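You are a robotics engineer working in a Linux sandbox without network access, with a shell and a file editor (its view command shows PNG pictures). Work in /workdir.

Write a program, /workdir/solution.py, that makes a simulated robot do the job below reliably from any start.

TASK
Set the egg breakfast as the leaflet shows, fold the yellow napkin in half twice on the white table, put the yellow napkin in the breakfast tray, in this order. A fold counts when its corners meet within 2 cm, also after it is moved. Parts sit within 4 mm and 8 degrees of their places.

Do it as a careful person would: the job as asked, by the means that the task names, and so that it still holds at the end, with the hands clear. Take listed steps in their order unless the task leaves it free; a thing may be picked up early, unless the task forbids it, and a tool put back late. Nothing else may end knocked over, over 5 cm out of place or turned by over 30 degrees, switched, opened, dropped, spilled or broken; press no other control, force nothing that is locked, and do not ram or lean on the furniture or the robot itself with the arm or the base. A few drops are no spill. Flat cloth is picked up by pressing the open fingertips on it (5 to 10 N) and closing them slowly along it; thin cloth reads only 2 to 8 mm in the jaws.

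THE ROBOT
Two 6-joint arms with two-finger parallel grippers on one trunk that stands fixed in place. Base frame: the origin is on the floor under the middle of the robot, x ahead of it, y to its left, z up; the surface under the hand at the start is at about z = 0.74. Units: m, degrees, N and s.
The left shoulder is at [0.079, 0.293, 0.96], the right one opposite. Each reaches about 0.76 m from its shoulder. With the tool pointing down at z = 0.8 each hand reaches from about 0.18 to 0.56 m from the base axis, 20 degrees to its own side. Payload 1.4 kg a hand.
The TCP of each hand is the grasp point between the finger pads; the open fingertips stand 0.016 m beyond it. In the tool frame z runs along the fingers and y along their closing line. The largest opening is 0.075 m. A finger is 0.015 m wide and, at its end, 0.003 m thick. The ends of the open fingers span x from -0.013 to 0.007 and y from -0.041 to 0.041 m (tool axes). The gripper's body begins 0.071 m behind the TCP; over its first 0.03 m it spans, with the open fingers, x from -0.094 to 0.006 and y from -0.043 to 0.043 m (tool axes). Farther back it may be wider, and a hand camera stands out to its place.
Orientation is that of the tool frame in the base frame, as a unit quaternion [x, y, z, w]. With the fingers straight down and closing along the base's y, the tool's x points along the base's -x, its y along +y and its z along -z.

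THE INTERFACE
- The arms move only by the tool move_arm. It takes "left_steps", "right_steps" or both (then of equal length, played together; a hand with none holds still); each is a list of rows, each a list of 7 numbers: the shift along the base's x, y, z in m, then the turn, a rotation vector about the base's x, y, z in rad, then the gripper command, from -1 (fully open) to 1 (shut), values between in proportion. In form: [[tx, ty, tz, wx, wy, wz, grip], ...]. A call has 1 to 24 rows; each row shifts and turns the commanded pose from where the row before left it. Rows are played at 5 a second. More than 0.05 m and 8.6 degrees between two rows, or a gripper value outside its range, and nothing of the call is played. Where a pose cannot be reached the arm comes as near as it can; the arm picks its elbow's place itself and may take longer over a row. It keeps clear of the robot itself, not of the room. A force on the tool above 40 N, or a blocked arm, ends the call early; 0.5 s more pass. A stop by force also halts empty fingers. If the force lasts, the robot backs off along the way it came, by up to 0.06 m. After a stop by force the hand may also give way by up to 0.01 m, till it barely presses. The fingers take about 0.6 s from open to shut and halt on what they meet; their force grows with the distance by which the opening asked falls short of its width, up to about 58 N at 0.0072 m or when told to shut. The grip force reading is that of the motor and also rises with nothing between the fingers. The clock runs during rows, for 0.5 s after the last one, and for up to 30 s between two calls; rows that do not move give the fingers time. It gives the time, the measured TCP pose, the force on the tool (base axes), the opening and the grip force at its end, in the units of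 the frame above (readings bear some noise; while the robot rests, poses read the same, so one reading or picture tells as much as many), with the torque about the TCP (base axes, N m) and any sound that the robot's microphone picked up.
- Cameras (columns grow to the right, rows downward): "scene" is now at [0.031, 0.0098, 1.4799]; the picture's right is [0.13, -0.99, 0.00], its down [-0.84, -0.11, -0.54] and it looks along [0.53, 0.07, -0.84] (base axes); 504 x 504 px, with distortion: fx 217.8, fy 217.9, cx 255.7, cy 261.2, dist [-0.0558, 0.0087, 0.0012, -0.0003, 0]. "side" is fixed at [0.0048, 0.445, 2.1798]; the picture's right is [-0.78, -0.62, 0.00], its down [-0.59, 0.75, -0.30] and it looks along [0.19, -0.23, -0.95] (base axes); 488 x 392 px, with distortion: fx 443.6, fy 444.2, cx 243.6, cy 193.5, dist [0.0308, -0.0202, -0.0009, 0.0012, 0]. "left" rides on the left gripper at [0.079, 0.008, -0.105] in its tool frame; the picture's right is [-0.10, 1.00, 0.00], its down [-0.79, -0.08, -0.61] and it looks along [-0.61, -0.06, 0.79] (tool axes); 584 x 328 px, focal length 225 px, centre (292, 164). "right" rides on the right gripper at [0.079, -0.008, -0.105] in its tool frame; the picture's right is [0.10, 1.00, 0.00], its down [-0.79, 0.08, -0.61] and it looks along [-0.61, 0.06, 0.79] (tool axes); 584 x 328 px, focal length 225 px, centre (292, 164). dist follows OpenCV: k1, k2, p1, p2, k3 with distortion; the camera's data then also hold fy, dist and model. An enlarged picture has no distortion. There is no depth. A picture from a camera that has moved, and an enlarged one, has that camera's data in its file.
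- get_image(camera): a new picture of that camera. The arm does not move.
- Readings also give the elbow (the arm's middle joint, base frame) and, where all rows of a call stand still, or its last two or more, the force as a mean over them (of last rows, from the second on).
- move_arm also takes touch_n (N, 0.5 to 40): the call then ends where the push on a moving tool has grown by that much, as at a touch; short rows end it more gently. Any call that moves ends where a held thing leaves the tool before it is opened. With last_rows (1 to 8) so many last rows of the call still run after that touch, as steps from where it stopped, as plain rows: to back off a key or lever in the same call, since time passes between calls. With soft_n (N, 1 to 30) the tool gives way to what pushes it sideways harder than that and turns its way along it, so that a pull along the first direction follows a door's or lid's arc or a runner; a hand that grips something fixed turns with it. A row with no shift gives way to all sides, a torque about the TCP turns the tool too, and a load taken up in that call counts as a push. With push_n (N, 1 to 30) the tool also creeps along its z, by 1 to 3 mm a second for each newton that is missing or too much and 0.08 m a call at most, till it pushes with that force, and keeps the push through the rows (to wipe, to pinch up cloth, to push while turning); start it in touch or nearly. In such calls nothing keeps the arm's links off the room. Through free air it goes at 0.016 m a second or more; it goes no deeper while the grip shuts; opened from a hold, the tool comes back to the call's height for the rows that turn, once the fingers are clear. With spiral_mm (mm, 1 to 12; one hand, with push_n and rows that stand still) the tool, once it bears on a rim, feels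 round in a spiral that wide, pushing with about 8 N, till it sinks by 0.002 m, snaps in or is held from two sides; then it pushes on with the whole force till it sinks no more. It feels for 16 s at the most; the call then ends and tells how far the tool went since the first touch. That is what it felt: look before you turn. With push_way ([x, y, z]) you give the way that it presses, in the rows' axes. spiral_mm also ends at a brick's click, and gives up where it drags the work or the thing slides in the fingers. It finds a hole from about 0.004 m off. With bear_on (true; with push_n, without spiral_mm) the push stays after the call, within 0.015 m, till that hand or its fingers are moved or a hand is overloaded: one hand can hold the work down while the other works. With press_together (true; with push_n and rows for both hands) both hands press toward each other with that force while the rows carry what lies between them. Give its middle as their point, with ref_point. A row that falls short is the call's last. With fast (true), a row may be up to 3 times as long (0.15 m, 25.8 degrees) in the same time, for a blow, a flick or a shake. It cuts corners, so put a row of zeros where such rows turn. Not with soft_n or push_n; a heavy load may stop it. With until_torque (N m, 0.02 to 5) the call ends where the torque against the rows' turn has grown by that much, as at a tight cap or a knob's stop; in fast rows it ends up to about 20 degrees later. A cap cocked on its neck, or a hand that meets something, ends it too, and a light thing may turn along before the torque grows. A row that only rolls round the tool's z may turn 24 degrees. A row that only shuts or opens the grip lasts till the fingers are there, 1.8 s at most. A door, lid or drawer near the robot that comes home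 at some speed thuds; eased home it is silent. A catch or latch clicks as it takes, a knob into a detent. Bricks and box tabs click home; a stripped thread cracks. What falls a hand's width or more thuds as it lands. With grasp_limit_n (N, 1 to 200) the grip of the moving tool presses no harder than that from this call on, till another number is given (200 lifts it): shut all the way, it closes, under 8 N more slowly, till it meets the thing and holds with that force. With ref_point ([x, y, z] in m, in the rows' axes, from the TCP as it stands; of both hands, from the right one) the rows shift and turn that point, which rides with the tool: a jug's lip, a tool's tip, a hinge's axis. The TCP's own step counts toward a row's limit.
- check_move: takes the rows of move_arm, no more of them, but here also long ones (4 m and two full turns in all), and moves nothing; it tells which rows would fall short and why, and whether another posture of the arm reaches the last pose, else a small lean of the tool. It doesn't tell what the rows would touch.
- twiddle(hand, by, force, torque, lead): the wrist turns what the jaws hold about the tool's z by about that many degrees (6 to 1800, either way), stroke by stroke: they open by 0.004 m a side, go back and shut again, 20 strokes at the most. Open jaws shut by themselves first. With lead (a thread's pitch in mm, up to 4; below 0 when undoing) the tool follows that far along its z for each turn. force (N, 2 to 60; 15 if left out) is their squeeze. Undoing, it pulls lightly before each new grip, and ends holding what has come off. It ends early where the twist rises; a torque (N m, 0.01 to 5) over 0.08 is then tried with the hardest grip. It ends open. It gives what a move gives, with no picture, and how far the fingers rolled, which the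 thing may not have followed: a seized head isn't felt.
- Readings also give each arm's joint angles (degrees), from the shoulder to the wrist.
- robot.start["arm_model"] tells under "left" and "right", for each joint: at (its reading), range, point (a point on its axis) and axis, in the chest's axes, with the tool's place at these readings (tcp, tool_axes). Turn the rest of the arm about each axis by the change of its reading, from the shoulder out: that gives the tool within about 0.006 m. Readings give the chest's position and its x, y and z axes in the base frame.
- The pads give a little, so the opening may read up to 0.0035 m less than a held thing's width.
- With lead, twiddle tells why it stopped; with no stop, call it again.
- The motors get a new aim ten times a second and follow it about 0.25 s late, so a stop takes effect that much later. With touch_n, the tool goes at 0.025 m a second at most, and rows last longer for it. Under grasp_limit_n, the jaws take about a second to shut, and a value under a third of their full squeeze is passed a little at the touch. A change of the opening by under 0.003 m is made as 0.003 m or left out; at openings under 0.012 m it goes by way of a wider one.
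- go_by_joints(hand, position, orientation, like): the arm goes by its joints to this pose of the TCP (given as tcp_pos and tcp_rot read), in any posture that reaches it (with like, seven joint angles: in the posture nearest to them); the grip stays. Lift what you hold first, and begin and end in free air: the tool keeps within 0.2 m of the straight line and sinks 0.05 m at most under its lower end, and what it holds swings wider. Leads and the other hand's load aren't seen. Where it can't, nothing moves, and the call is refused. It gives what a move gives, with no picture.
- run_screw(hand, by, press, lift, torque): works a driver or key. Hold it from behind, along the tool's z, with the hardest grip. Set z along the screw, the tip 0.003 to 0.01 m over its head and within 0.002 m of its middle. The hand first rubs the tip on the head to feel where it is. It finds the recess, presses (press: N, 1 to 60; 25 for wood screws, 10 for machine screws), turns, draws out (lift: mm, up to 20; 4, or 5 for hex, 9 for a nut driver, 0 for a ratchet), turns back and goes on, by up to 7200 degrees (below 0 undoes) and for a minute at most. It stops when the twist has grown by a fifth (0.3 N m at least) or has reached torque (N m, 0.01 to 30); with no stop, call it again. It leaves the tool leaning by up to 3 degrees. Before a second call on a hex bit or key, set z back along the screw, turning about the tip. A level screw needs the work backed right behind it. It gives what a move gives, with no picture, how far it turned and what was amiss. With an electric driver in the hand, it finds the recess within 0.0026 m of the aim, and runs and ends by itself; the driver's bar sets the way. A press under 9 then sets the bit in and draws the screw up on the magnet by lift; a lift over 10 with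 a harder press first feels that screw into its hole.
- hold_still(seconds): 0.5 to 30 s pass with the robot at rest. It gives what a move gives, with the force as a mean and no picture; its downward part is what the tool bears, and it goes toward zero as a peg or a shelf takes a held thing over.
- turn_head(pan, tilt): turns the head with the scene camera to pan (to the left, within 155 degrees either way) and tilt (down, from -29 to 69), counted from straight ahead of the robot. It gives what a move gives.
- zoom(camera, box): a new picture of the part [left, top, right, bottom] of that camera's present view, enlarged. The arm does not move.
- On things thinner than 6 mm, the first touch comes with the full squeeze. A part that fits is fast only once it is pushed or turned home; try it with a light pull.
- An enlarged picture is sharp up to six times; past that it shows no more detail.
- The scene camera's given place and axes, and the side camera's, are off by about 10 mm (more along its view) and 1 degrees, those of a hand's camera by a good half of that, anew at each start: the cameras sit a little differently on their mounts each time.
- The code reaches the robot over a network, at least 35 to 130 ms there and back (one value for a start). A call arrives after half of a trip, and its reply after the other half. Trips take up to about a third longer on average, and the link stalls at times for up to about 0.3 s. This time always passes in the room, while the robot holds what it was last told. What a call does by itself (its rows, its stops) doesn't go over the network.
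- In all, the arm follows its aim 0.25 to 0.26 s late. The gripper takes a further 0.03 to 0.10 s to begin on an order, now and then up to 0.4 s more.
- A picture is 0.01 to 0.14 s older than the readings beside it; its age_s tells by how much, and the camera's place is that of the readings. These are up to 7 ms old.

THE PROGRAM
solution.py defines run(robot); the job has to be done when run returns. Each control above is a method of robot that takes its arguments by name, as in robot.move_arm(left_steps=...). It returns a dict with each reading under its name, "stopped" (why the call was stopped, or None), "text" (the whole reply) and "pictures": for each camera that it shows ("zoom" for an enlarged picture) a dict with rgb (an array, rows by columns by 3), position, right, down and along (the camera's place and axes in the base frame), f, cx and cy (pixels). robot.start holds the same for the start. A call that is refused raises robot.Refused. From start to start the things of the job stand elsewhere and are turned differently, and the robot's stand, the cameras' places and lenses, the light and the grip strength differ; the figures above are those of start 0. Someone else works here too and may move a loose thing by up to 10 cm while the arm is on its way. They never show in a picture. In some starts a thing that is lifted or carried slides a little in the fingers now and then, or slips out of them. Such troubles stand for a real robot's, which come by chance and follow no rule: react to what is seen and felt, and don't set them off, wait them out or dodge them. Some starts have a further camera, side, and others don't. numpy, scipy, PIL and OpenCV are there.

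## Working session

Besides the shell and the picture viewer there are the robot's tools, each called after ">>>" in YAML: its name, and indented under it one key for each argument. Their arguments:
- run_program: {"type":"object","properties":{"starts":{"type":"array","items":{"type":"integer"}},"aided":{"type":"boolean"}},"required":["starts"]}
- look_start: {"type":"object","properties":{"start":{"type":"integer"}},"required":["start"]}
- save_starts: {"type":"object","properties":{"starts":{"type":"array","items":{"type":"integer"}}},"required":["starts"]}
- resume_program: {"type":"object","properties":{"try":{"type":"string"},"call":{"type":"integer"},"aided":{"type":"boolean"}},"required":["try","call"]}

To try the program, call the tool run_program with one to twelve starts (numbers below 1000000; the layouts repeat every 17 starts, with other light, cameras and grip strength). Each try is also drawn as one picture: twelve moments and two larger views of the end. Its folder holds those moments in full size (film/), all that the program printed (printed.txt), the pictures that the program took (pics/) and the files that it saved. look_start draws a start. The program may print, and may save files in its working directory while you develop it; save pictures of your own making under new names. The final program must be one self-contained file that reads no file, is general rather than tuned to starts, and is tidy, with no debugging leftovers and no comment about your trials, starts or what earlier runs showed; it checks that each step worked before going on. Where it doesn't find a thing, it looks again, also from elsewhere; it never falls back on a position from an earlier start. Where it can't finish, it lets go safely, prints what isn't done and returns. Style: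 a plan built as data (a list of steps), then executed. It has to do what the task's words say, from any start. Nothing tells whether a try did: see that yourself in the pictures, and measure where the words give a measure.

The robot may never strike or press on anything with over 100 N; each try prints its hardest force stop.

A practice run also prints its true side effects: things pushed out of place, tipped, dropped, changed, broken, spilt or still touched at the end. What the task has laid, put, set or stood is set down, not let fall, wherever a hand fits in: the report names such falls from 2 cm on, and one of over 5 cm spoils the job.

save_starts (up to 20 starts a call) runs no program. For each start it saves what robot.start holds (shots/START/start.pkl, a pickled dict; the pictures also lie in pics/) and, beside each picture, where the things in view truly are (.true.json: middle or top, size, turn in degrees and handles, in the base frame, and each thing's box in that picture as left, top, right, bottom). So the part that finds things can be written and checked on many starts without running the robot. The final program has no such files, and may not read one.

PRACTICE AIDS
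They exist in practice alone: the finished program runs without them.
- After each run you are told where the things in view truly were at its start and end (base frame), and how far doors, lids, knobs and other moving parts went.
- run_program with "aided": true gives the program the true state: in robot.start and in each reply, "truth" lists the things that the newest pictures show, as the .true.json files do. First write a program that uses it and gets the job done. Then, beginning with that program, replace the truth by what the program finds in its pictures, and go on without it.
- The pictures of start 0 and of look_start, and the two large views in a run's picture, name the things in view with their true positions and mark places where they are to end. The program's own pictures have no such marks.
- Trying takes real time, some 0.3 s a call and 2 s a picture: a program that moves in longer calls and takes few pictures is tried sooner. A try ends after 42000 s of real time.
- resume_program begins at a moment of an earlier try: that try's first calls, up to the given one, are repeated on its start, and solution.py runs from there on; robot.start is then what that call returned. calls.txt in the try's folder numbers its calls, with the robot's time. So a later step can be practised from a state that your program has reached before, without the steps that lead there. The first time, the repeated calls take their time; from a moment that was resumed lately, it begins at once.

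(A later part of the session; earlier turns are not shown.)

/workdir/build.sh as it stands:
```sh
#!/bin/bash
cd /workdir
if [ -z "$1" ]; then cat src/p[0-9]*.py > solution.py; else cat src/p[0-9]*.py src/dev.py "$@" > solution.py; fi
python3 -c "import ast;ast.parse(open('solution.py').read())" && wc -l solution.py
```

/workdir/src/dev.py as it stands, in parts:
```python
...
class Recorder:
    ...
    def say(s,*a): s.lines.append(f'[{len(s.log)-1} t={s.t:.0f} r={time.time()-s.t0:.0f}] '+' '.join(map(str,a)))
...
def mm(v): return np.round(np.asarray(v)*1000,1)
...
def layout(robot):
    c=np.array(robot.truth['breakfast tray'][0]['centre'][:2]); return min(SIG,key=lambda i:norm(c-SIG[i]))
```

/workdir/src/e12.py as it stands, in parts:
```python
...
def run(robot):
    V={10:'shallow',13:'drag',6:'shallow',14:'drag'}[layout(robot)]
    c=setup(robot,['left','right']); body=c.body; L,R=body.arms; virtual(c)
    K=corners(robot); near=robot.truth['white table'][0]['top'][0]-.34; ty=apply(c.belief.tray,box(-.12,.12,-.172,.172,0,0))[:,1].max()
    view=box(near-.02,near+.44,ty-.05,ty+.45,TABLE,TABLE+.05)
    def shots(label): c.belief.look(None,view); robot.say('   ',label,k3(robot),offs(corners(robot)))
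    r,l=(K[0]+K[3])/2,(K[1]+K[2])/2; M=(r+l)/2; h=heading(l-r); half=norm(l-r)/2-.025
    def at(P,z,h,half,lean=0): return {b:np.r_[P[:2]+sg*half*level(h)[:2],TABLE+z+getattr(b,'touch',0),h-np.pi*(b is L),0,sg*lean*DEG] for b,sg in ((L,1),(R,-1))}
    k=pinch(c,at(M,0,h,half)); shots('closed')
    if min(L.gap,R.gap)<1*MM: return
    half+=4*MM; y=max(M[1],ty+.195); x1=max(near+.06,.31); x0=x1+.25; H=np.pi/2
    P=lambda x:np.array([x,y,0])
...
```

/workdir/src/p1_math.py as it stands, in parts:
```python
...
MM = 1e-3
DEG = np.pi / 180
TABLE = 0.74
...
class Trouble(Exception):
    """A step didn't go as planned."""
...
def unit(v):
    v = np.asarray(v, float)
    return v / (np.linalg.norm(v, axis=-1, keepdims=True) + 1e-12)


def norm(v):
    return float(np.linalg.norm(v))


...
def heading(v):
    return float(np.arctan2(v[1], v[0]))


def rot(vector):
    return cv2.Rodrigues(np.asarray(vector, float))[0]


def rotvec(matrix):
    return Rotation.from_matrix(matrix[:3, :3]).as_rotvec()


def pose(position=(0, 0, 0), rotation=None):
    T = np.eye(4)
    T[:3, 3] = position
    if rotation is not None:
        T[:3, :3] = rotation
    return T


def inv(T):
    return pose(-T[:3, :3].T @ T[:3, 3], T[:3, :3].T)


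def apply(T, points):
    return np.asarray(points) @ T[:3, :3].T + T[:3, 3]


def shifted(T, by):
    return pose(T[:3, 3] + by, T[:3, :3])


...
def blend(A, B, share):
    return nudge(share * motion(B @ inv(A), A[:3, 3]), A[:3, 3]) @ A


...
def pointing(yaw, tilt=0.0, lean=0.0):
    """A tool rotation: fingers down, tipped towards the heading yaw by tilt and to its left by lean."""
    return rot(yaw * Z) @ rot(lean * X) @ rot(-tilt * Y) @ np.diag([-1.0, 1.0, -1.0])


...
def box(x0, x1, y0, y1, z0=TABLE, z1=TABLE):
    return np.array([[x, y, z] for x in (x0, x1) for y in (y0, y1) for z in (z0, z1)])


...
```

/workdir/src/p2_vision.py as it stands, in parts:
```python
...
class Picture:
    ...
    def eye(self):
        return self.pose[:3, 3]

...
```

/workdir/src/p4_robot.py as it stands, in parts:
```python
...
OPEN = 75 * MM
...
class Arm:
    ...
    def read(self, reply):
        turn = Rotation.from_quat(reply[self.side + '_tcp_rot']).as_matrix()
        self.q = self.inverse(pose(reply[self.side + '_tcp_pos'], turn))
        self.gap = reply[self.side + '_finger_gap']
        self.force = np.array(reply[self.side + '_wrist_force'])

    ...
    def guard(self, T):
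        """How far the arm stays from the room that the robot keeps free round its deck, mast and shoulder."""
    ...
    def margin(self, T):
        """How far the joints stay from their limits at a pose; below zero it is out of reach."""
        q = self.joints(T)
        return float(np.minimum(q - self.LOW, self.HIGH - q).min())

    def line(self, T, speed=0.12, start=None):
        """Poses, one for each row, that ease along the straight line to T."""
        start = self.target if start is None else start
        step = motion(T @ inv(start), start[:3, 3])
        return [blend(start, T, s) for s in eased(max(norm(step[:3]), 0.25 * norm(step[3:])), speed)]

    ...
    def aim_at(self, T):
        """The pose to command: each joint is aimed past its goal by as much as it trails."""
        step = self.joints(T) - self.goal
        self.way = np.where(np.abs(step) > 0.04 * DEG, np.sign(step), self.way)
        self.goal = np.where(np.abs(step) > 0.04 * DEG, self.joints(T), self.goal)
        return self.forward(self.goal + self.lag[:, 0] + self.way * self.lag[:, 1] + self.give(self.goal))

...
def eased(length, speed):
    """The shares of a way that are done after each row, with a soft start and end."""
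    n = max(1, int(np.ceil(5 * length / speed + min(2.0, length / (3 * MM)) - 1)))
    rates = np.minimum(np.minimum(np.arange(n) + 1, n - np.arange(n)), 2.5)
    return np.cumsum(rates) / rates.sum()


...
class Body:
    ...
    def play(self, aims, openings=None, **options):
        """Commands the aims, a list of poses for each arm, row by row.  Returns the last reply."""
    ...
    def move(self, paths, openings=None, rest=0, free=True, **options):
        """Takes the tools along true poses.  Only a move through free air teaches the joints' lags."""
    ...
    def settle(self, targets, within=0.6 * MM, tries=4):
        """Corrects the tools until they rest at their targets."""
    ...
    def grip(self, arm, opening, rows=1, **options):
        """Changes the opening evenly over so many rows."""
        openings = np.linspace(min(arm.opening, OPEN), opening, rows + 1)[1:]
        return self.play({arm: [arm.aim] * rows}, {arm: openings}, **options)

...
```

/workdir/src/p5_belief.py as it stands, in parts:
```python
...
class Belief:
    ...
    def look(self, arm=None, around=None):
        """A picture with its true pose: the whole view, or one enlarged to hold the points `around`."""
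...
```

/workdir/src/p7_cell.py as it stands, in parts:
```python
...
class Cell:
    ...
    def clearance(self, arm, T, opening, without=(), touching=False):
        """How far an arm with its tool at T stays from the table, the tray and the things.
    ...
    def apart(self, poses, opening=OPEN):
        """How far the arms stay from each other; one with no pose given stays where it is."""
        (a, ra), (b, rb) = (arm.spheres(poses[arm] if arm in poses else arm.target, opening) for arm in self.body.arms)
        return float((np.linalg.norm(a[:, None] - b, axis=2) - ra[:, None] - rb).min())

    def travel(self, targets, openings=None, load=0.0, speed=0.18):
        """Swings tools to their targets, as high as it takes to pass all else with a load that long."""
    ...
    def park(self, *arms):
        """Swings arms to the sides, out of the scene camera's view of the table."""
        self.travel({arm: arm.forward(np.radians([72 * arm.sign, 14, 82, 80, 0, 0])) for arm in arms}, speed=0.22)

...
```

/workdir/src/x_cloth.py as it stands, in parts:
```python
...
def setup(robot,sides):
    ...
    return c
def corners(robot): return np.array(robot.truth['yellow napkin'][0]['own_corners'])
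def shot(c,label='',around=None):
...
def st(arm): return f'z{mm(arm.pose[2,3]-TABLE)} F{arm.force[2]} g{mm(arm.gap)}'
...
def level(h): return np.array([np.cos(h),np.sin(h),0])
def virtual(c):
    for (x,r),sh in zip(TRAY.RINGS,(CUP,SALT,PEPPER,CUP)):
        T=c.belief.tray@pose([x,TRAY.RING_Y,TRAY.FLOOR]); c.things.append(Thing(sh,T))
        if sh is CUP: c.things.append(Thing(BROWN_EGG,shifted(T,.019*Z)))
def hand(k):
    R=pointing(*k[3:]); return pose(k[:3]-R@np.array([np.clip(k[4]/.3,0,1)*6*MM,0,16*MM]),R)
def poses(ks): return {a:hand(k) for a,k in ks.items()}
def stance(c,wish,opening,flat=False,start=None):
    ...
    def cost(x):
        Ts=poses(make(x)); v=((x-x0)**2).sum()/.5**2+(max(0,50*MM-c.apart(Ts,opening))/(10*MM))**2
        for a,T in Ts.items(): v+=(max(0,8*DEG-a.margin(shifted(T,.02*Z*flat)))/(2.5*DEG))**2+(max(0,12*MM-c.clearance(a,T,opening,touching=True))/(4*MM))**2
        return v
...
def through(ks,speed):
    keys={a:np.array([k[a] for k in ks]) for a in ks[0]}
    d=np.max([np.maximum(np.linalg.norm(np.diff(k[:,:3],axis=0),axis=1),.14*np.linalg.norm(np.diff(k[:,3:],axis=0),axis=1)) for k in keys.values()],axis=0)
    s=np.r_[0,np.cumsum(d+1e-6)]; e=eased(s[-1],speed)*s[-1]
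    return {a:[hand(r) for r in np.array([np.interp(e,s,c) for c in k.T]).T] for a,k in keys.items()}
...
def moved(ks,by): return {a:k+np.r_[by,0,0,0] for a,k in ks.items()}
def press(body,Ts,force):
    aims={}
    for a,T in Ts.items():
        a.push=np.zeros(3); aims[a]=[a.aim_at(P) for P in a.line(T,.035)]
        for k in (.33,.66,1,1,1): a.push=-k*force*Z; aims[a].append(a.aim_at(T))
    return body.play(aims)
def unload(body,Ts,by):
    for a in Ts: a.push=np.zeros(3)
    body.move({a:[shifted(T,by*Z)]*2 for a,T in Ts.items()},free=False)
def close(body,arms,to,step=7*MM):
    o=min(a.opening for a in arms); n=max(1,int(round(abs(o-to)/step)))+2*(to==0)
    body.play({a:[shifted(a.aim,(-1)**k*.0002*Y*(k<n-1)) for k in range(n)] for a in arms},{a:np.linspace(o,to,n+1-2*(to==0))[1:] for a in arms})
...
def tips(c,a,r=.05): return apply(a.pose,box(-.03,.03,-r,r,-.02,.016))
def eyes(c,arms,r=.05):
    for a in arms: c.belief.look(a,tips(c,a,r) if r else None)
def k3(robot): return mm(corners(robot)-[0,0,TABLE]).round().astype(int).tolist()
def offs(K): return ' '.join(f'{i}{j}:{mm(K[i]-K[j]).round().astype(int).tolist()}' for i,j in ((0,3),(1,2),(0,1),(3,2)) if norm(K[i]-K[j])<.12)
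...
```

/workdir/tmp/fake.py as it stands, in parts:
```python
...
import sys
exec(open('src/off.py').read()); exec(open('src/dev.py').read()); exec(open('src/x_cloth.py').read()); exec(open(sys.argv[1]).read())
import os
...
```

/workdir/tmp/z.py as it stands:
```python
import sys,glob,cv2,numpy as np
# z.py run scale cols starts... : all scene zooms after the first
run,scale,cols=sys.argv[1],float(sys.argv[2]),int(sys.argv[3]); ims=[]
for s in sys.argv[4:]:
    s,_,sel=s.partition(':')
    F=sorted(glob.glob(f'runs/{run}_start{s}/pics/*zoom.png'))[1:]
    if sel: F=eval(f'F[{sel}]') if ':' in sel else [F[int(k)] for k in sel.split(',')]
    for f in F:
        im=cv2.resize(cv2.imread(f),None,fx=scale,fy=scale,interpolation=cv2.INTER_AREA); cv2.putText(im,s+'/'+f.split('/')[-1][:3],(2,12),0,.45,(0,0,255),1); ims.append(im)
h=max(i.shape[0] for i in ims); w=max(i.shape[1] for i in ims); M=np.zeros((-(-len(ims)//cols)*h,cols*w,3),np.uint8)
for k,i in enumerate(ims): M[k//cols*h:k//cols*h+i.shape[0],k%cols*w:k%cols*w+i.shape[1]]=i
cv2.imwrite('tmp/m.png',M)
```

View /workdir/tmp/m.png

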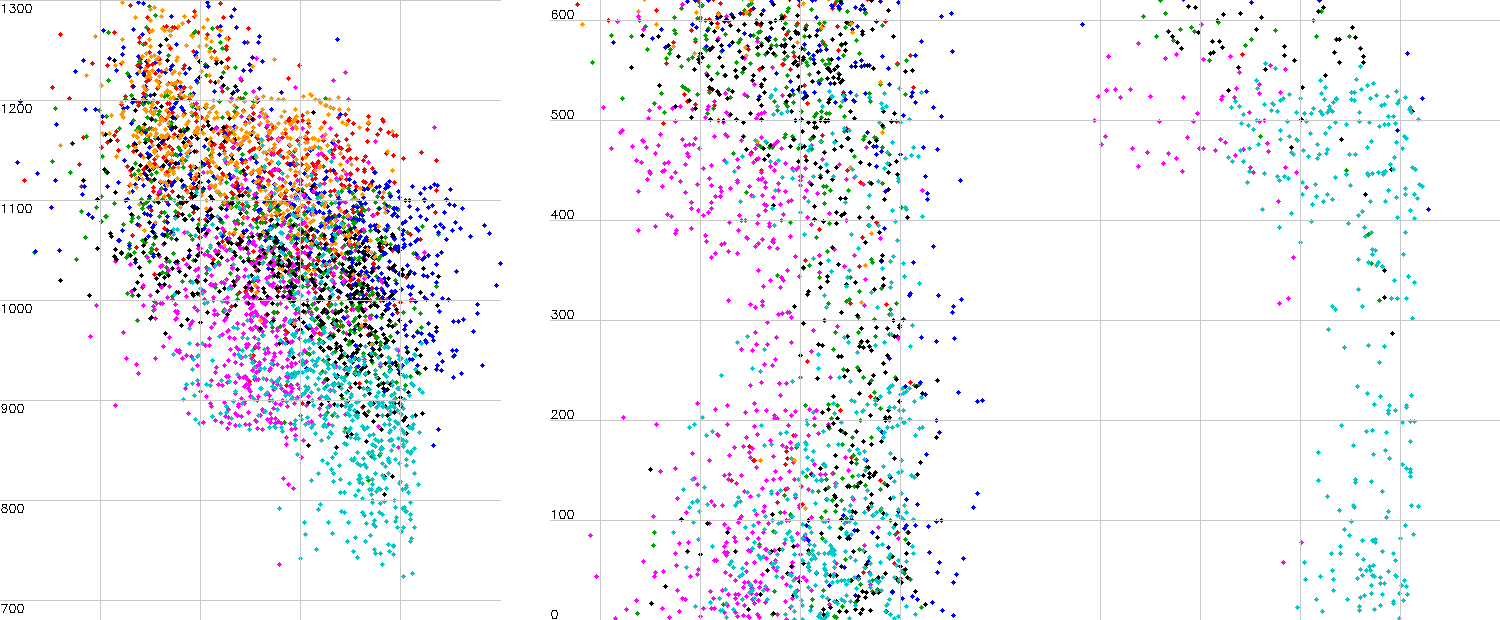

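```bash
cd /workdir && for s in 10 13 6 14; do ls runs/014_start$s/pics | tr '\n' ' '; echo; done; python3 tmp/z.py 014 .7 4 10:0:1 13:0:1 6:0:1 14:0:1 10:-1: 13:-1: 6:-1: 14:-1:
```

```text
000_left.json 000_left.png 000_right.json 000_right.png 000_scene.json 000_scene.png 000_side.json 000_side.png 004_zoom.json 004_zoom.png 007_right.json 007_right.png 009_right.json 009_right.png 012_right.json 012_right.png 017_left.json 017_left.png 020_left.json 020_left.png 022_left.json 022_left.png 040_zoom.json 040_zoom.png 043_zoom.json 043_zoom.png 044_left.json 044_left.png 045_right.json 045_right.png 048_zoom.json 048_zoom.png 049_left.json 049_left.png 050_right.json 050_right.png 058_zoom.json 058_zoom.png 068_zoom.json 068_zoom.png 077_zoom.json 077_zoom.png 082_zoom.json 082_zoom.png 083_zoom.json 083_zoom.png 085_zoom.json 085_zoom.png 088_zoom.json 088_zoom.png 095_zoom.json 095_zoom.png 
000_left.json 000_left.png 000_right.json 000_right.png 000_scene.json 000_scene.png 000_side.json 000_side.png 003_zoom.json 003_zoom.png 007_right.json 007_right.png 009_right.json 009_right.png 012_right.json 012_right.png 018_left.json 018_left.png 020_left.json 020_left.png 023_left.json 023_left.png 040_zoom.json 040_zoom.png 043_zoom.json 043_zoom.png 044_left.json 044_left.png 045_right.json 045_right.png 048_zoom.json 048_zoom.png 049_left.json 049_left.png 050_right.json 050_right.png 
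000_left.json 000_left.png 000_right.json 000_right.png 000_scene.json 000_scene.png 000_side.json 000_side.png 004_zoom.json 004_zoom.png 007_right.json 007_right.png 009_right.json 009_right.png 012_right.json 012_right.png 017_left.json 017_left.png 020_left.json 020_left.png 022_left.json 022_left.png 040_zoom.json 040_zoom.png 
000_left.json 000_left.png 000_right.json 000_right.png 000_scene.json 000_scene.png 000_side.json 000_side.png 004_zoom.json 004_zoom.png 008_right.json 008_right.png 010_right.json 010_right.png 013_right.json 013_right.png 019_left.json 019_left.png 021_left.json 021_left.png 024_left.json 024_left.png 041_zoom.json 041_zoom.png 
```

View /workdir/tmp/m.png

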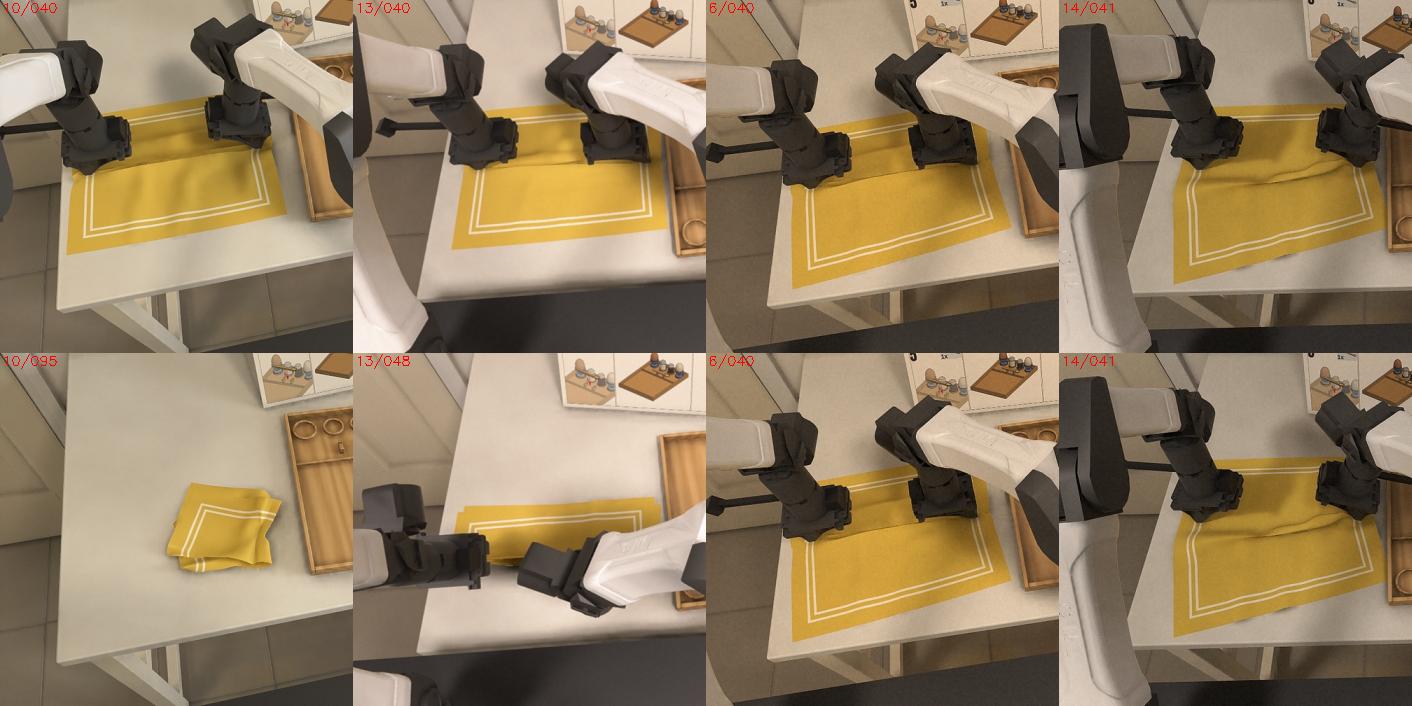

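```bash
cd /workdir && cat > src/x_face.py <<'E'
def flat(h,p,cam=-1,roll=0): return pointing(h*DEG,(90-p)*DEG)@rot((cam*90+roll)*DEG*Z)
def put(P,R,spot): return pose(np.asarray(P,float)-R@spot,R)
END=np.array([1,0,16])*MM
def solve(c,a,P,R,give,opening=4*MM,spot=END,start=None,other=None,also=(),room=8*MM):
    """give: sd (deg) of turns about the wished tool axes"""
    give=np.array(give)*DEG; P=np.asarray(P,float)
    def parts(T,o=opening): return a.margin(T),a.guard(T),c.clearance(a,T,o,touching=True),c.apart({a:T,**(other or {})},o)
    def cost(x):
        T=put(P,R@rot(x),spot); v=((x/give)**2).sum()
        for U,o in [(T,opening)]+[f(T) for f in also]:
            m,g,k,p=parts(U,o)
            v+=(max(0,7*DEG-m)/(1.5*DEG))**2+(max(0,12*MM-g)/(3*MM))**2+(max(0,room-k)/(2*MM))**2+(max(0,60*MM-p)/(12*MM))**2
        return v
    x=np.zeros(3) if start is None else rotvec(R.T@start[:3,:3]); best=cost(x); step=12*DEG
    ways=np.vstack([np.eye(3),-np.eye(3)]+[[[s,t,0],[s,0,t],[0,s,t]] for s in(.7,-.7) for t in(.7,-.7)])
    while step>1*DEG:
        for k,d in enumerate(ways):
            v=cost(x+step*d)
            if v<best-1e-3: x,best=x+step*d,v; ways=np.roll(ways,-k,0); break
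        else: step/=2
    T=put(P,R@rot(x),spot); m,g,k,p=parts(T); z=T[:3,2]
    a.why=f'[{a.side[0]} h{heading(z)/DEG:.0f} p{-np.arcsin(z[2])/DEG:.0f} x{(x/DEG).round().astype(int).tolist()} m{m/DEG:.0f} g{g*1e3:.0f} c{k*1e3:.0f} a{p*1e3:.0f} J{best:.0f}]'
    return T
def along(keys,speed,spot=END):
    """keys: {arm:[T...]} starting at the present pose"""
    P={a:np.array([apply(T,spot) for T in k]) for a,k in keys.items()}
    d=np.max([[max(norm(P[a][i+1]-P[a][i]),.14*norm(rotvec(k[i+1]@inv(k[i])))) for i in range(len(k)-1)] for a,k in keys.items()],axis=0)
    s=np.r_[0,np.cumsum(d+1e-6)]; e=np.interp(eased(s[-1],speed)*s[-1],s,np.arange(len(s))); out={}
    for a,k in keys.items():
        out[a]=[]
        for u in e:
            i=min(int(u),len(k)-2); f=u-i; out[a].append(put(P[a][i]+f*(P[a][i+1]-P[a][i]),blend(k[i],k[i+1],f)[:3,:3],spot))
    return out
def follow(c,keys,speed=.08,label=None,rest=0,openings=None):
    paths=along({a:[a.target]+k for a,k in keys.items()},speed)
    m=min(a.margin(T) for a,P in paths.items() for T in P); g=min(a.guard(T) for a,P in paths.items() for T in P)
    r=c.body.move(paths,openings,free=False,rest=rest)
    if label: c.body.robot.say(label,f'm{m/DEG:.0f} g{g*1e3:.0f}',[(st(a),mm(a.pose[:3,3]-paths[a][-1][:3,3]).round().astype(int).tolist(),getattr(a,'why','')) for a in paths])
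    if r['stopped']: raise Trouble('stopped')
def down(T): return -np.sign(T[2,1])*T[:3,1]      # towards the lower finger
def jaw(T,opening): return shifted(T,-down(T)*opening/2)   # same lower finger, opened
def shut_on(c,a,T,rows=7):
    os_=np.linspace(a.opening,0,rows+1)[1:]
    c.body.move({a:[jaw(T,o) for o in os_]},{a:np.r_[a.opening,os_]},rest=3,free=False)
def rub(c,a,p,q,yaw,force=4):
    body=c.body; R=pointing(yaw); by=np.r_[(q-p)[:2],0]
    T=solve(c,a,np.r_[p[:2],TABLE],R,(15,15,60),also=[lambda T:(shifted(T,by),4*MM)],room=12*MM); why=a.why
    c.travel({a:shifted(T,.05*Z)},{a:0.}); low=shifted(T,.016*Z); body.move({a:a.line(low,.07)},rest=1); body.settle({a:low},1.*MM,2)
    T=shifted(T,getattr(a,'touch',0)*Z); press(body,{a:T},force); s0=st(a); p0=a.pose[:3,3]
    a.touch=apply(a.pose,END)[2]-TABLE; T=shifted(T,(a.pose[2,3]-T[2,3])*Z)
    U=shifted(T,by); a.push=-force*Z+.5*force*unit(by); body.play({a:[a.aim_at(P) for P in a.line(U,.045,start=T)+[U,U]]})
    body.robot.say('slid',why,s0,st(a),'touch',mm(a.touch),'wanted',mm(by[:2]),'got',mm((a.pose[:3,3]-p0)[:2]))
    a.push=np.zeros(3); U=shifted(T,np.r_[(a.pose[:3,3]-T[:3,3])[:2],0]); body.move({a:[shifted(U,z*Z) for z in (.001,.004,.01,.025,.045,.06)]},free=False)
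def edge_grip(c,a,x,h=-60,look=True):
    t=getattr(a,'touch',0); at=lambda out,z:np.array([x,c.left+out*MM,TABLE+t+z*MM])
    T=solve(c,a,at(5,4),flat(h,25),(15,25,10),also=[lambda T:(jaw(shifted(T,[0,.04,-.042]),OPEN),OPEN)]); why=a.why
    K=lambda out,z:jaw(put(at(out,z),T[:3,:3],END),OPEN)
    c.travel({a:K(50,30)},{a:OPEN}); c.body.move(along({a:[a.target,K(50,-38)]},.08),rest=1); c.body.settle({a:K(50,-38)},1.5*MM,2)
    if look: eyes(c,[a],0)
    follow(c,{a:[K(14,-38),K(8,-18),K(5,4)]},.05,'scooped')
    if look: eyes(c,[a],0)
    shut_on(c,a,T); c.body.robot.say('edge grip',why,st(a))
    if look: eyes(c,[a],0)
    return T
def gather(c,a,M,h,to,force=7,lift=0):
    body=c.body; k=stance(c,{a:np.r_[M[:2],TABLE,h,0,0]},OPEN,True); T=hand(k[a]); above=stance(c,moved(k,.06*Z),OPEN)
    c.travel(poses(above),{a:OPEN}); low=moved(k,.016*Z); body.move(through([above,low],.07),rest=1); body.settle(poses(low),1.5*MM,2)
    press(body,{a:T},4); a.touch=a.pose[2,3]-T[2,3]; T=shifted(T,a.touch*Z); s0=st(a)
    unload(body,{a:T},3*MM); press(body,{a:T},force); close(body,[a],to); body.robot.say('gathered',s0,st(a),'tilt',round(k[a][4]/DEG),'guard',mm(a.guard(T)))
    c.belief.look(a,tips(c,a)); a.push=np.zeros(3)
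    body.move({a:[shifted(T,z*Z) for z in (.002,.005,.008)]},free=False); body.grip(a,max(to+.015,.045))
    follow(c,{a:[shifted(T,.05*Z),shifted(hand(above[a]),.02*Z)]},.08)
def enter(c,a,P,h,depth=.025,opening=.06,back=.045):
    P=np.r_[P[:2],TABLE+a.touch+.003]; way=level(h*DEG)
    T=solve(c,a,P+depth*way,flat(h,25,1),(10,20,10),also=[lambda T:(jaw(shifted(T,-back*way),opening),opening)],room=6*MM); why=a.why
    S=jaw(shifted(T,-back*way),opening); c.travel({a:shifted(S,.05*Z)},{a:opening}); c.body.move({a:a.line(shifted(S,.003*Z),.06)},rest=1); c.body.settle({a:shifted(S,.002*Z)},1.2*MM,2)
    eyes(c,[a],0); c.shots('before entry')
    follow(c,{a:[jaw(T,opening)]},.035,'entered'); eyes(c,[a],0)
    shut_on(c,a,shifted(T,.006*Z),6); c.body.robot.say('tunnel grip',why,st(a)); eyes(c,[a],0)
def hfold(c,heads,width,tails,x0,y0):
    L,R=c.body.arms; robot=c.body.robot; last={a:a.target for a in (L,R)}; tail=np.mean(list(tails.values()))
    def keys(W,by={}):
        out={L:[],R:[]}
        for x,z,flip,*mix in W:
            for a in (L,R):
                P=np.array([x,y0+a.sign*width/2,TABLE+a.touch+z])+(tails[a]-tail)*(rot(flip*DEG*Y)@X)+by.get(a,0)
                if mix: P[:2]=P[:2]*mix[0]+(1-mix[0])*P0[a][:2]
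                last[a]=solve(c,a,P,rot(flip*DEG*Y)@flat(heads[a],0,-a.sign),(35,20,35),start=last[a],other={b:last[b] for b in last if b is not a}); out[a].append(last[a])
        return out
    P0={a:apply(a.target,END) for a in (L,R)}; hang=.36-tail
    follow(c,keys([(x0+.03,.05,15,.15),(x0+.05,.12,50,.6),(x0+.05,.2,70,1),(x0+.02,hang+.02,80)]),.09,'hung',rest=3); c.shots('hung')
    follow(c,keys([(x0+.02,hang+.003,80),(x0+.075,hang-.035,90),(x0+.14,hang-.1,90),(x0+.21,hang-.175,90)]),.07,'laid half'); c.shots('laid half')
    K=corners(robot); xe=(K[0,0]+K[1,0])/2+tail if not FAKE else x0+tail
    follow(c,keys([(xe+.1,.115,55),(xe+.04,.06,25),(xe+.005,.028,5)]),.07,'came back'); c.shots('came back')
    K=corners(robot); by={a:np.clip(np.r_[(K[i]-K[j])[:2],0],-.03,.03) for a,i,j in ((L,1,2),(R,0,3))}
    follow(c,keys([(xe+.005,.012,0)],by),.04,'placed',rest=1); c.shots('placed'); eyes(c,[L,R],0)
    T={a:a.target for a in (L,R)}; c.body.move({a:[jaw(T[a],o) for o in (.008,.016,.016)] for a in T},{a:[.016] for a in T},free=False)
    out={a:-unit(T[a][:3,2]*[1,1,0]) for a in T}
    follow(c,{a:[shifted(jaw(T[a],.016),.035*out[a]+.012*Z),shifted(jaw(T[a],.016),.05*out[a]+.06*Z)] for a in T},.05,'let go'); c.park(L,R); c.shots('fold 1')
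def prepare(robot):
    c=setup(robot,['left','right']); virtual(c); top=robot.truth['white table'][0]['top']; c.near,c.left=top[0]-.34,top[1]+.7
    view=box(c.near-.02,c.near+.44,c.left-.44,c.left+.06,TABLE,TABLE+.05)
    def shots(label): c.belief.look(None,view); robot.say('   ',label,k3(robot),offs(corners(robot)),robot.truth['yellow napkin'][0].get('top_z'))
    c.shots=shots; return c
FAKE=False
E
cat > src/e14.py <<'E'
@recorded
def run(robot):
    V={0:(.045,.012,.035),4:(.045,.03,.03),6:(.06,.012,.02),9:(.03,.02,.035),10:'seed',13:'seed',14:(.045,.02,0.),8:'seed2'}[layout(robot)]
    c=prepare(robot); body=c.body; L,R=body.arms; K=corners(robot)
    goal=np.array([max(K[2,0],.33 if c.left<.38 else .28,c.near+.02),c.left+.03,TABLE]); p=K[2]+.025*unit(K[1]-K[2])+.048*unit(K[3]-K[2])
    rub(c,L,p,p+goal-K[2],-np.pi/2); c.shots('slid'); K=corners(robot) if not FAKE else K+goal-K[2]
    T=edge_grip(c,L,K[2,0]+.018); c.shots('L grip')
    if L.gap<.3*MM: return
    K=corners(robot) if not FAKE else K; u,v=unit((K[0]-K[3])*[1,1,0]),unit((K[2]-K[3])*[1,1,0]); PL=apply(L.pose,END)
    if V=='seed':
        follow(c,{L:[shifted(T,.02*Z+.01*X-.005*Y),shifted(T,.03*Z+.06*X-.01*Y)]},.05,'ruck'); c.shots('ruck')
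        p=K[3]+.015*u+.03*v; rub(c,R,p,p+.05*u,0); c.shots('ruck 2'); P=K[3]+.11*u; tail=.075
    else:
        if V=='seed2': follow(c,{L:[shifted(T,.02*Z+.01*X-.005*Y),shifted(T,.03*Z+.05*X-.01*Y)]},.05,'ruck'); c.shots('ruck'); V=(.04,.02,.03)
        tail=V[1]+.0375; P=K[3]+tail*u; gather(c,R,P+V[0]*v,heading(v),V[2]); c.shots('gathered')
    enter(c,R,P,heading(v)/DEG); c.shots('R grip')
    if R.gap<.3*MM: return
    hfold(c,{L:-65,R:90},.353-.025-.02,{L:.018,R:tail},max(.3,c.near+.03),c.left-.187)
E
python3 - <<'E'
s=open('tmp/fake.py').read().replace("exec(open('src/x_cloth.py').read());","exec(open('src/x_cloth.py').read()); exec(open('src/x_face.py').read());")
open('tmp/fake.py','w').write(s)
s=open('src/x_cloth.py').read()
s=s.replace("+(max(0,12*MM-c.clearance(a,T,opening,touching=True))/(4*MM))**2","+(max(0,12*MM-min(a.guard(T),c.clearance(a,T,opening,touching=True)))/(4*MM))**2")
open('src/x_cloth.py','w').write(s)
E
time N=6000 python3 tmp/fake.py src/e14.py 0 13 10 | sed 's/  */ /g' | grep -v "\[\[" | cut -c1-250
```

```text
Traceback (most recent call last):
 File "<string>", line 26, in run
 File "<string>", line 7, in run
 File "<string>", line 58, in edge_grip
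 File "<string>", line 821, in travel
Trouble: the left arm cannot reach there

0 [7 t=19 r=1] slid [l h6 p90 x[0, 0, -13] m20 g53 c87 a480 J0] z16.0 F0 g2.0 z16.0 F0 g2.0 touch -0.0 wanted [21. 74.] got [21. 74.]

Traceback (most recent call last):
 File "<string>", line 26, in run
 File "<string>", line 12, in run
 File "<string>", line 53, in rub
 File "<string>", line 646, in move
Trouble: the right arm cannot reach there

13 [6 t=19 r=1] slid [l h0 p90 x[0, 0, 0] m14 g31 c87 a480 J0] z16.0 F0 g2.0 z16.0 F0 g2.0 touch -0.0 wanted [40. 67.] got [40. 67.]
[10 t=30 r=1] scooped m17 g12 [('z44.7 F0 g2.0', [0, 0, 0], '[l h-60 p25 x[0, 0, 0] m24 g24 c78 a480 J0]')]
[11 t=33 r=1] edge grip [l h-60 p25 x[0, 0, 0] m24 g24 c78 a480 J0] z10.8 F0 g2.0
[12 t=35 r=1] ruck m23 g21 [('z40.8 F0 g2.0', [0, 0, 0], '[l h-60 p25 x[0, 0, 0] m24 g24 c78 a480 J0]')]
[17 t=48 r=2] slid [r h0 p90 x[0, 0, 9] m27 g27 c86 a169 J0] z16.0 F0 g2.0 z16.0 F0 g2.0 touch -0.0 wanted [50. -0.1] got [50. -0.1]

10 [6 t=18 r=1] slid [l h0 p90 x[0, 0, 0] m42 g134 c87 a477 J0] z16.0 F0 g2.0 z16.0 F0 g2.0 touch -0.0 wanted [-0. 42.] got [ 0. 42.]
[11 t=30 r=1] scooped m21 g48 [('z44.7 F0 g2.0', [0, 0, 0], '[l h-60 p25 x[0, 0, 0] m22 g40 c87 a480 J0]')]
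[12 t=32 r=1] edge grip [l h-60 p25 x[0, 0, 0] m22 g40 c87 a480 J0] z10.7 F0 g2.0
[13 t=34 r=1] ruck m21 g42 [('z40.8 F0 g2.0', [0, 0, 0], '[l h-60 p25 x[0, 0, 0] m22 g40 c87 a480 J0]')]
[18 t=47 r=2] slid [r h0 p90 x[0, 0, 0] m35 g87 c87 a235 J0] z16.0 F0 g2.0 z16.0 F0 g2.0 touch -0.0 wanted [50. -0.1] got [50. -0.1]
[22 t=55 r=2] entered m33 g206 [('z36.1 F0 g2.0', [0, 0, 0], '[r h106 p41 x[16, 13, -7] m32 g211 c6 a287 J4]')]
[23 t=58 r=2] tunnel grip [r h106 p41 x[16, 13, -7] m32 g211 c6 a287 J4] z19.4 F0 g2.0
[25 t=64 r=4] hung m6 g94 [('z365.9 F0 g2.0', [0, 0, 0], '[l h-59 p20 x[25, -1, -4] m7 g159 c270 a358 J1]'), ('z307.4 F0 g2.0', [0, 0, 0], '[r h106 p11 x[19, -6, -9] m7 g217 c201 a308 J0]')]
[26 t=69 r=5] laid half m6 g159 [('z172.8 F0 g2.0', [0, 0, 0], '[l h-78 p25 x[11, 0, 0] m9 g301 c146 a311 J0]'), ('z112.0 F0 g2.0', [0, 0, 0], '[r h95 p11 x[5, -10, -5] m7 g283 c16 a310 J0]')]
[27 t=73 r=7] came back m7 g44 [('z32.4 F0 g2.0', [0, 0, 0], '[l h-67 p7 x[-5, 2, -1] m7 g44 c53 a318 J0]'), ('z32.9 F0 g2.0', [0, 0, 0], '[r h91 p27 x[27, -1, -4] m27 g145 c8 a309 J1]')]
[28 t=75 r=7] placed m7 g47 [('z14.6 F0 g2.0', [0, 0, 0], '[l h-68 p9 x[-9, 3, 0] m7 g77 c57 a307 J0]'), ('z22.2 F0 g2.0', [0, 0, 0], '[r h89 p39 x[39, 0, -1] m39 g172 c8 a311 J1]')]
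[30 t=79 r=7] let go m3 g56 [('z82.5 F0 g2.0', [0, 0, 0], '[l h-68 p9 x[-9, 3, 0] m7 g77 c57 a307 J0]'), ('z88.3 F0 g2.0', [0, 0, 0], '[r h89 p39 x[39, 0, -1] m39 g172 c8 a311 J1]')]

real	0m11.388s
user	0m11.298s
sys	0m0.150s
```

```bash
cd /workdir && python3 - <<'E'
s=open('src/x_face.py').read()
s=s.replace("also=[lambda T:(shifted(T,by),4*MM)],room=12*MM)","also=[lambda T:(shifted(T,by),4*MM),lambda T:(shifted(T,by+.06*Z),4*MM),lambda T:(shifted(T,.05*Z),4*MM)],room=12*MM)")
s=s.replace("also=[lambda T:(jaw(shifted(T,[0,.04,-.042]),OPEN),OPEN)])","also=[lambda T:(jaw(shifted(T,[0,.045,-.042]),OPEN),OPEN),lambda T:(jaw(shifted(T,[0,.045,.026]),OPEN),OPEN)])")
s=s.replace("also=[lambda T:(jaw(shifted(T,-back*way),opening),opening)],room=6*MM)","also=[lambda T:(jaw(shifted(T,-back*way),opening),opening),lambda T:(jaw(shifted(T,.05*Z-back*way),opening),opening)],room=6*MM)")
s=s.replace("+(tails[a]-tail)*(rot(flip*DEG*Y)@X)","+(tails[a]-tail)*(rot(flip*DEG*Y)@X)*(1 if flip>60 else [1,1,flip/60])")
open('src/x_face.py','w').write(s)
E
time N=6000 python3 tmp/fake.py src/e14.py 0 4 6 9 13 14 8 | sed 's/  */ /g' | grep -v "\[\[" | grep -i "Trouble\|line\|grip\|hung\|laid\|placed\|gathered" | sed "s/z[0-9.]* F0 g2.0//g; s/\[0, 0, 0\],//g; s/'//g" | cut -c1-200
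```

```text
 File "<string>", line 26, in run
 File "<string>", line 18, in run
 File "<string>", line 99, in hfold
 File "<string>", line 37, in follow
 File "<string>", line 646, in move
Trouble: the left arm cannot reach there
[12 t=31 r=2] edge grip [l h-46 p29 x[-4, -13, -1] m21 g90 c80 a480 J0] 
[19 t=47 r=3] gathered   tilt 30 guard 96.0
[26 t=61 r=4] tunnel grip [r h88 p44 x[19, -1, -2] m53 g55 c10 a216 J4] 
[28 t=68 r=5] hung m5 g56 [(,  [l h-22 p13 x[60, -8, -8] m7 g182 c235 a260 J3]), (,  [r h126 p10 x[37, -4, 0] m7 g217 c222 a251 J1])]
[29 t=73 r=7] laid half m7 g167 [(,  [l h-54 p26 x[32, -5, -1] m7 g267 c134 a310 J1]), (,  [r h101 p16 x[15, -13, -35] m7 g253 c16 a304 J2])]
[31 t=79 r=8] placed m7 g85 [(,  [l h-57 p23 x[-24, -6, 5] m7 g100 c53 a279 J1]), (,  [r h89 p39 x[39, 1, -5] m51 g112 c8 a290 J1])]
 File "<string>", line 26, in run
 File "<string>", line 18, in run
 File "<string>", line 99, in hfold
 File "<string>", line 37, in follow
 File "<string>", line 646, in move
Trouble: the left arm cannot reach there
[12 t=34 r=2] edge grip [l h-55 p29 x[-4, -4, 0] m21 g61 c74 a480 J0] 
[19 t=49 r=2] gathered   tilt 30 guard 145.9
[26 t=64 r=3] tunnel grip [r h97 p40 x[15, 0, 0] m46 g125 c6 a296 J2] 
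[28 t=70 r=5] hung m5 g61 [(,  [l h-26 p13 x[56, -9, -4] m7 g165 c204 a288 J3]), (,  [r h116 p12 x[28, -4, -15] m8 g207 c190 a271 J1])]
[29 t=75 r=6] laid half m7 g154 [(,  [l h-62 p28 x[25, -5, -3] m7 g257 c142 a309 J1]), (,  [r h102 p24 x[17, -21, -29] m10 g273 c7 a305 J2])]
[31 t=81 r=8] placed m7 g55 [(,  [l h-58 p20 x[-20, -7, 0] m7 g80 c58 a327 J0]), (,  [r h89 p38 x[38, 0, -2] m48 g129 c8 a306 J1])]
 File "<string>", line 26, in run
 File "<string>", line 18, in run
 File "<string>", line 99, in hfold
 File "<string>", line 37, in follow
 File "<string>", line 646, in move
Trouble: the left arm cannot reach there
[12 t=36 r=2] edge grip [l h-60 p25 x[0, 0, 0] m24 g27 c78 a480 J0] 
[19 t=52 r=3] gathered   tilt 12 guard 163.3
[26 t=65 r=4] tunnel grip [r h96 p41 x[16, 2, -2] m43 g140 c6 a293 J2] 
[28 t=71 r=6] hung m5 g27 [(,  [l h-41 p15 x[42, -5, 0] m7 g132 c235 a346 J2]), (,  [r h106 p11 x[18, -7, -10] m7 g201 c230 a303 J0])]
[29 t=76 r=8] laid half m7 g121 [(,  [l h-74 p25 x[14, -1, -2] m7 g259 c144 a313 J0]), (,  [r h102 p12 x[12, -12, 0] m8 g284 c10 a305 J0])]
[31 t=82 r=9] placed m7 g13 [(,  [l h-65 p10 x[-10, 0, 2] m7 g39 c72 a333 J0]), (,  [r h88 p36 x[36, -1, -2] m42 g110 c8 a309 J1])]
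 File "<string>", line 26, in run
 File "<string>", line 18, in run
 File "<string>", line 99, in hfold
 File "<string>", line 37, in follow
 File "<string>", line 646, in move
Trouble: the left arm cannot reach there
[12 t=33 r=2] edge grip [l h-60 p25 x[0, 0, 0] m25 g72 c87 a480 J0] 
[19 t=49 r=2] gathered   tilt 13 guard 161.7
[26 t=62 r=3] tunnel grip [r h84 p42 x[17, -1, -1] m53 g113 c6 a296 J3] 
[28 t=68 r=5] hung m5 g71 [(,  [l h-41 p19 x[41, -9, 0] m7 g186 c270 a343 J2]), (,  [r h112 p10 x[23, -5, -7] m7 g228 c217 a304 J1])]
[29 t=73 r=7] laid half m7 g177 [(,  [l h-66 p24 x[22, -1, 0] m8 g287 c136 a311 J0]), (,  [r h102 p10 x[13, -7, -23] m8 g275 c15 a306 J1])]
[31 t=80 r=9] placed m7 g44 [(,  [l h-63 p8 x[-8, -2, 0] m7 g70 c31 a283 J0]), (,  [r h89 p47 x[47, 1, -3] m50 g156 c8 a310 J2])]
 File "<string>", line 26, in run
 File "<string>", line 18, in run
 File "<string>", line 99, in hfold
 File "<string>", line 37, in follow
 File "<string>", line 646, in move
Trouble: the left arm cannot reach there
[11 t=33 r=2] edge grip [l h-60 p25 x[0, 0, 0] m24 g24 c78 a480 J0] 
[22 t=59 r=4] tunnel grip [r h89 p44 x[19, 0, -1] m51 g117 c10 a286 J4] 
[24 t=65 r=6] hung m6 g39 [(,  [l h-32 p16 x[49, -9, -3] m7 g142 c204 a317 J2]), (,  [r h113 p10 x[25, -3, -11] m8 g195 c163 a300 J1])]
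[25 t=70 r=7] laid half m-0 g134 [(,  [l h-67 p24 x[21, 0, -2] m7 g254 c136 a310 J0]), (,  [r h111 p6 x[19, -10, 22] m-0 g266 c4 a308 J29])]
[27 t=77 r=9] placed m7 g14 [(,  [l h-61 p11 x[-11, -4, -1] m7 g37 c34 a308 J0]), (,  [r h89 p40 x[40, -1, 0] m45 g136 c8 a312 J1])]
 File "<string>", line 26, in run
 File "<string>", line 18, in run
 File "<string>", line 99, in hfold
 File "<string>", line 37, in follow
 File "<string>", line 646, in move
Trouble: the left arm cannot reach there
[12 t=33 r=2] edge grip [l h-54 p27 x[-3, -5, 0] m22 g60 c84 a480 J0] 
[19 t=50 r=3] gathered   tilt 21 guard 114.0
[26 t=64 r=3] tunnel grip [r h100 p38 x[14, 8, -4] m45 g95 c6 a287 J2] 
[28 t=70 r=5] hung m5 g60 [(,  [l h-27 p14 x[56, -6, -10] m7 g157 c235 a286 J3]), (,  [r h116 p12 x[28, -5, -14] m7 g212 c163 a273 J1])]
[30 t=77 r=7] laid half m-60 g155 [(,  [l h-60 p23 x[27, 0, -1] m7 g257 c129 a310 J1]), (,  [r h102 p-4 x[13, -3, 60] m7 g208 c23 a307 J3])]
[33 t=86 r=9] placed m7 g7 [(,  [l h-60 p18 x[-18, -4, 0] m7 g64 c52 a216 J0]), (,  [r h28 p33 x[-87, -56, 156] m36 g12 c8 a164 J34])]
 File "<string>", line 26, in run
 File "<string>", line 18, in run
 File "<string>", line 99, in hfold
 File "<string>", line 37, in follow
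 File "<string>", line 646, in move
Trouble: the left arm cannot reach there
[12 t=31 r=3] edge grip [l h-46 p29 x[-4, -13, -1] m22 g90 c79 a480 J0] 
[20 t=49 r=3] gathered   tilt 34 guard 129.5
[27 t=63 r=4] tunnel grip [r h98 p38 x[14, 4, -2] m40 g106 c6 a260 J2] 
[29 t=70 r=6] hung m-2 g94 [(,  [l h-22 p18 x[58, -9, -16] m7 g183 c235 a262 J3]), (,  [r h123 p11 x[34, -3, -9] m7 g215 c221 a250 J1])]
[30 t=75 r=8] laid half m6 g171 [(,  [l h-55 p28 x[31, -8, 0] m7 g269 c139 a309 J1]), (,  [r h99 p17 x[14, -14, -34] m7 g253 c29 a304 J2])]
[32 t=81 r=9] placed m7 g86 [(,  [l h-56 p25 x[-26, -7, 8] m7 g113 c61 a289 J1]), (,  [r h89 p37 x[37, 0, -1] m50 g119 c9 a284 J1])]
real	1m1.709s
user	1m1.786s
sys	0m0.091s
```

```bash
cd /workdir && python3 - <<'E'
s=open('src/x_face.py').read()
s=s.replace("rot(flip*DEG*Y)@flat(heads[a],0,-a.sign),(35,20,35)","flat(heads[a],30-flip/9,-a.sign,-a.sign*flip*.7),(15,20,35)")
s=s.replace("    x=np.zeros(3) if start is None else rotvec(R.T@start[:3,:3]); best=cost(x); step=12*DEG\n","    x=min([np.zeros(3)]+([] if start is None else [rotvec(R.T@start[:3,:3])]),key=cost); best=cost(x); step=12*DEG\n")
s=s.replace("follow(c,{a:[shifted(jaw(T[a],.016),.035*out[a]+.012*Z),shifted(jaw(T[a],.016),.05*out[a]+.06*Z)] for a in T},.05,'let go')","follow(c,{a:[solve(c,a,apply(jaw(T[a],.016),END)+by,T[a][:3,:3],(15,15,15),.016) for by in (.035*out[a]+.012*Z,.05*out[a]+.06*Z)] for a in T},.05,'let go')")
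open('src/x_face.py','w').write(s)
E
python3 - <<'E'
exec(open('/workdir/src/off.py').read()); exec(open('/workdir/src/x_face.py').read())
print(flat(-65,20,-1,-60)[:,0],flat(90,20,1,60)[:,0])
E
time N=6000 python3 tmp/fake.py src/e14.py 0 4 13 14 8 10 | sed 's/  */ /g' | grep -v "\[\[" | grep -i "Trouble\|hung\|laid\|placed\|let go" | sed "s/z[0-9.]* F0 g2.0//g; s/\[0, 0, 0\],//g; s/'//g" | cut -c1-200
```

```text
[-0.33 -0.48  0.81] [-0.5   0.3   0.81]
[28 t=67 r=6] hung m7 g56 [(,  [l h-20 p33 x[20, -36, 0] m7 g209 c235 a254 J5]), (,  [r h89 p25 x[2, -3, -15] m7 g225 c222 a248 J0])]
[29 t=72 r=8] laid half m7 g207 [(,  [l h-53 p23 x[8, -8, -6] m7 g268 c130 a312 J0]), (,  [r h93 p21 x[3, 1, -11] m7 g260 c32 a303 J0])]
[31 t=78 r=9] placed m7 g85 [(,  [l h-64 p30 x[0, -1, 0] m7 g110 c63 a271 J0]), (,  [r h90 p39 x[9, 0, -3] m51 g112 c8 a288 J0])]
[33 t=82 r=10] let go m7 g109 [(,  [l h-56 p37 x[-7, -6, -1] m7 g125 c138 a282 J0]), (,  [r h90 p39 x[0, 0, 0] m48 g118 c48 a301 J0])]
[28 t=70 r=5] hung m7 g62 [(,  [l h-25 p31 x[17, -32, 7] m7 g184 c204 a286 J4]), (,  [r h90 p23 x[2, -2, -12] m7 g210 c190 a269 J0])]
[29 t=75 r=6] laid half m7 g177 [(,  [l h-59 p20 x[5, -2, -6] m7 g262 c125 a310 J0]), (,  [r h90 p24 x[2, -3, -10] m12 g265 c8 a306 J0])]
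[31 t=81 r=8] placed m12 g54 [(,  [l h-65 p30 x[0, 0, 0] m12 g93 c80 a318 J0]), (,  [r h90 p38 x[8, 0, -1] m48 g131 c8 a306 J0])]
[33 t=84 r=9] let go m7 g92 [(,  [l h-59 p34 x[-5, -5, 1] m7 g110 c152 a308 J0]), (,  [r h90 p38 x[0, 0, 0] m45 g136 c43 a328 J0])]
[24 t=65 r=5] hung m7 g48 [(,  [l h-31 p31 x[16, -27, 0] m7 g162 c204 a316 J3]), (,  [r h91 p23 x[2, -1, -6] m7 g202 c186 a297 J0])]
[25 t=70 r=7] laid half m7 g156 [(,  [l h-65 p20 x[0, 0, 0] m8 g264 c131 a310 J0]), (,  [r h90 p20 x[0, 0, -3] m7 g262 c41 a308 J0])]
[27 t=76 r=8] placed m30 g17 [(,  [l h-65 p30 x[0, 0, 0] m30 g43 c63 a307 J0]), (,  [r h88 p39 x[9, -1, -5] m45 g136 c8 a311 J0])]
[29 t=80 r=9] let go m14 g43 [(,  [l h-65 p30 x[0, 0, 0] m14 g58 c135 a349 J0]), (,  [r h88 p39 x[0, 0, 0] m42 g139 c48 a349 J0])]
[28 t=70 r=6] hung m7 g61 [(,  [l h-25 p32 x[18, -32, 3] m7 g184 c235 a284 J4]), (,  [r h90 p23 x[2, -2, -12] m7 g217 c192 a271 J0])]
[29 t=75 r=8] laid half m7 g177 [(,  [l h-59 p23 x[3, -5, 0] m8 g264 c135 a311 J0]), (,  [r h93 p22 x[3, 0, -5] m7 g267 c57 a304 J0])]
[31 t=81 r=9] placed m19 g52 [(,  [l h-65 p30 x[0, 0, 0] m20 g72 c63 a305 J0]), (,  [r h87 p39 x[9, -2, 3] m49 g115 c8 a308 J0])]
[33 t=85 r=10] let go m7 g72 [(,  [l h-62 p33 x[-3, -2, 0] m7 g94 c137 a312 J0]), (,  [r h87 p39 x[0, 0, 0] m46 g121 c45 a334 J0])]
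[28 t=68 r=7] hung m7 g91 [(,  [l h-20 p32 x[21, -36, 1] m7 g209 c235 a254 J5]), (,  [r h89 p25 x[2, -3, -15] m7 g220 c235 a246 J0])]
[29 t=73 r=9] laid half m7 g207 [(,  [l h-53 p21 x[10, -6, -6] m7 g268 c126 a311 J1]), (,  [r h93 p21 x[3, 1, -11] m7 g257 c41 a304 J0])]
[31 t=79 r=11] placed m7 g93 [(,  [l h-61 p31 x[-1, -3, 0] m8 g118 c75 a276 J0]), (,  [r h89 p37 x[7, -1, -2] m50 g119 c8 a285 J0])]
[33 t=83 r=12] let go m7 g117 [(,  [l h-52 p35 x[-5, -7, 0] m7 g130 c146 a280 J0]), (,  [r h89 p37 x[0, 0, 0] m48 g123 c57 a296 J0])]
[25 t=64 r=5] hung m7 g98 [(,  [l h-58 p23 x[4, -5, 0] m7 g181 c270 a357 J0]), (,  [r h90 p21 x[0, 0, 0] m21 g210 c224 a307 J0])]
[26 t=69 r=7] laid half m7 g174 [(,  [l h-65 p20 x[0, 0, 0] m17 g269 c131 a310 J0]), (,  [r h90 p20 x[0, 0, 0] m18 g291 c33 a308 J0])]
[28 t=75 r=8] placed m26 g49 [(,  [l h-65 p30 x[0, 0, 0] m26 g76 c62 a306 J0]), (,  [r h90 p39 x[9, 0, -3] m38 g174 c8 a310 J0])]
[30 t=78 r=9] let go m26 g59 [(,  [l h-65 p30 x[0, 0, 0] m27 g61 c134 a348 J0]), (,  [r h90 p39 x[0, 0, 0] m36 g178 c49 a348 J0])]
real	1m0.850s
user	1m0.958s
sys	0m0.073s
```

```bash
cd /workdir && ./build.sh src/x_cloth.py src/x_face.py src/e14.py
```

```text
1136 solution.py
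```

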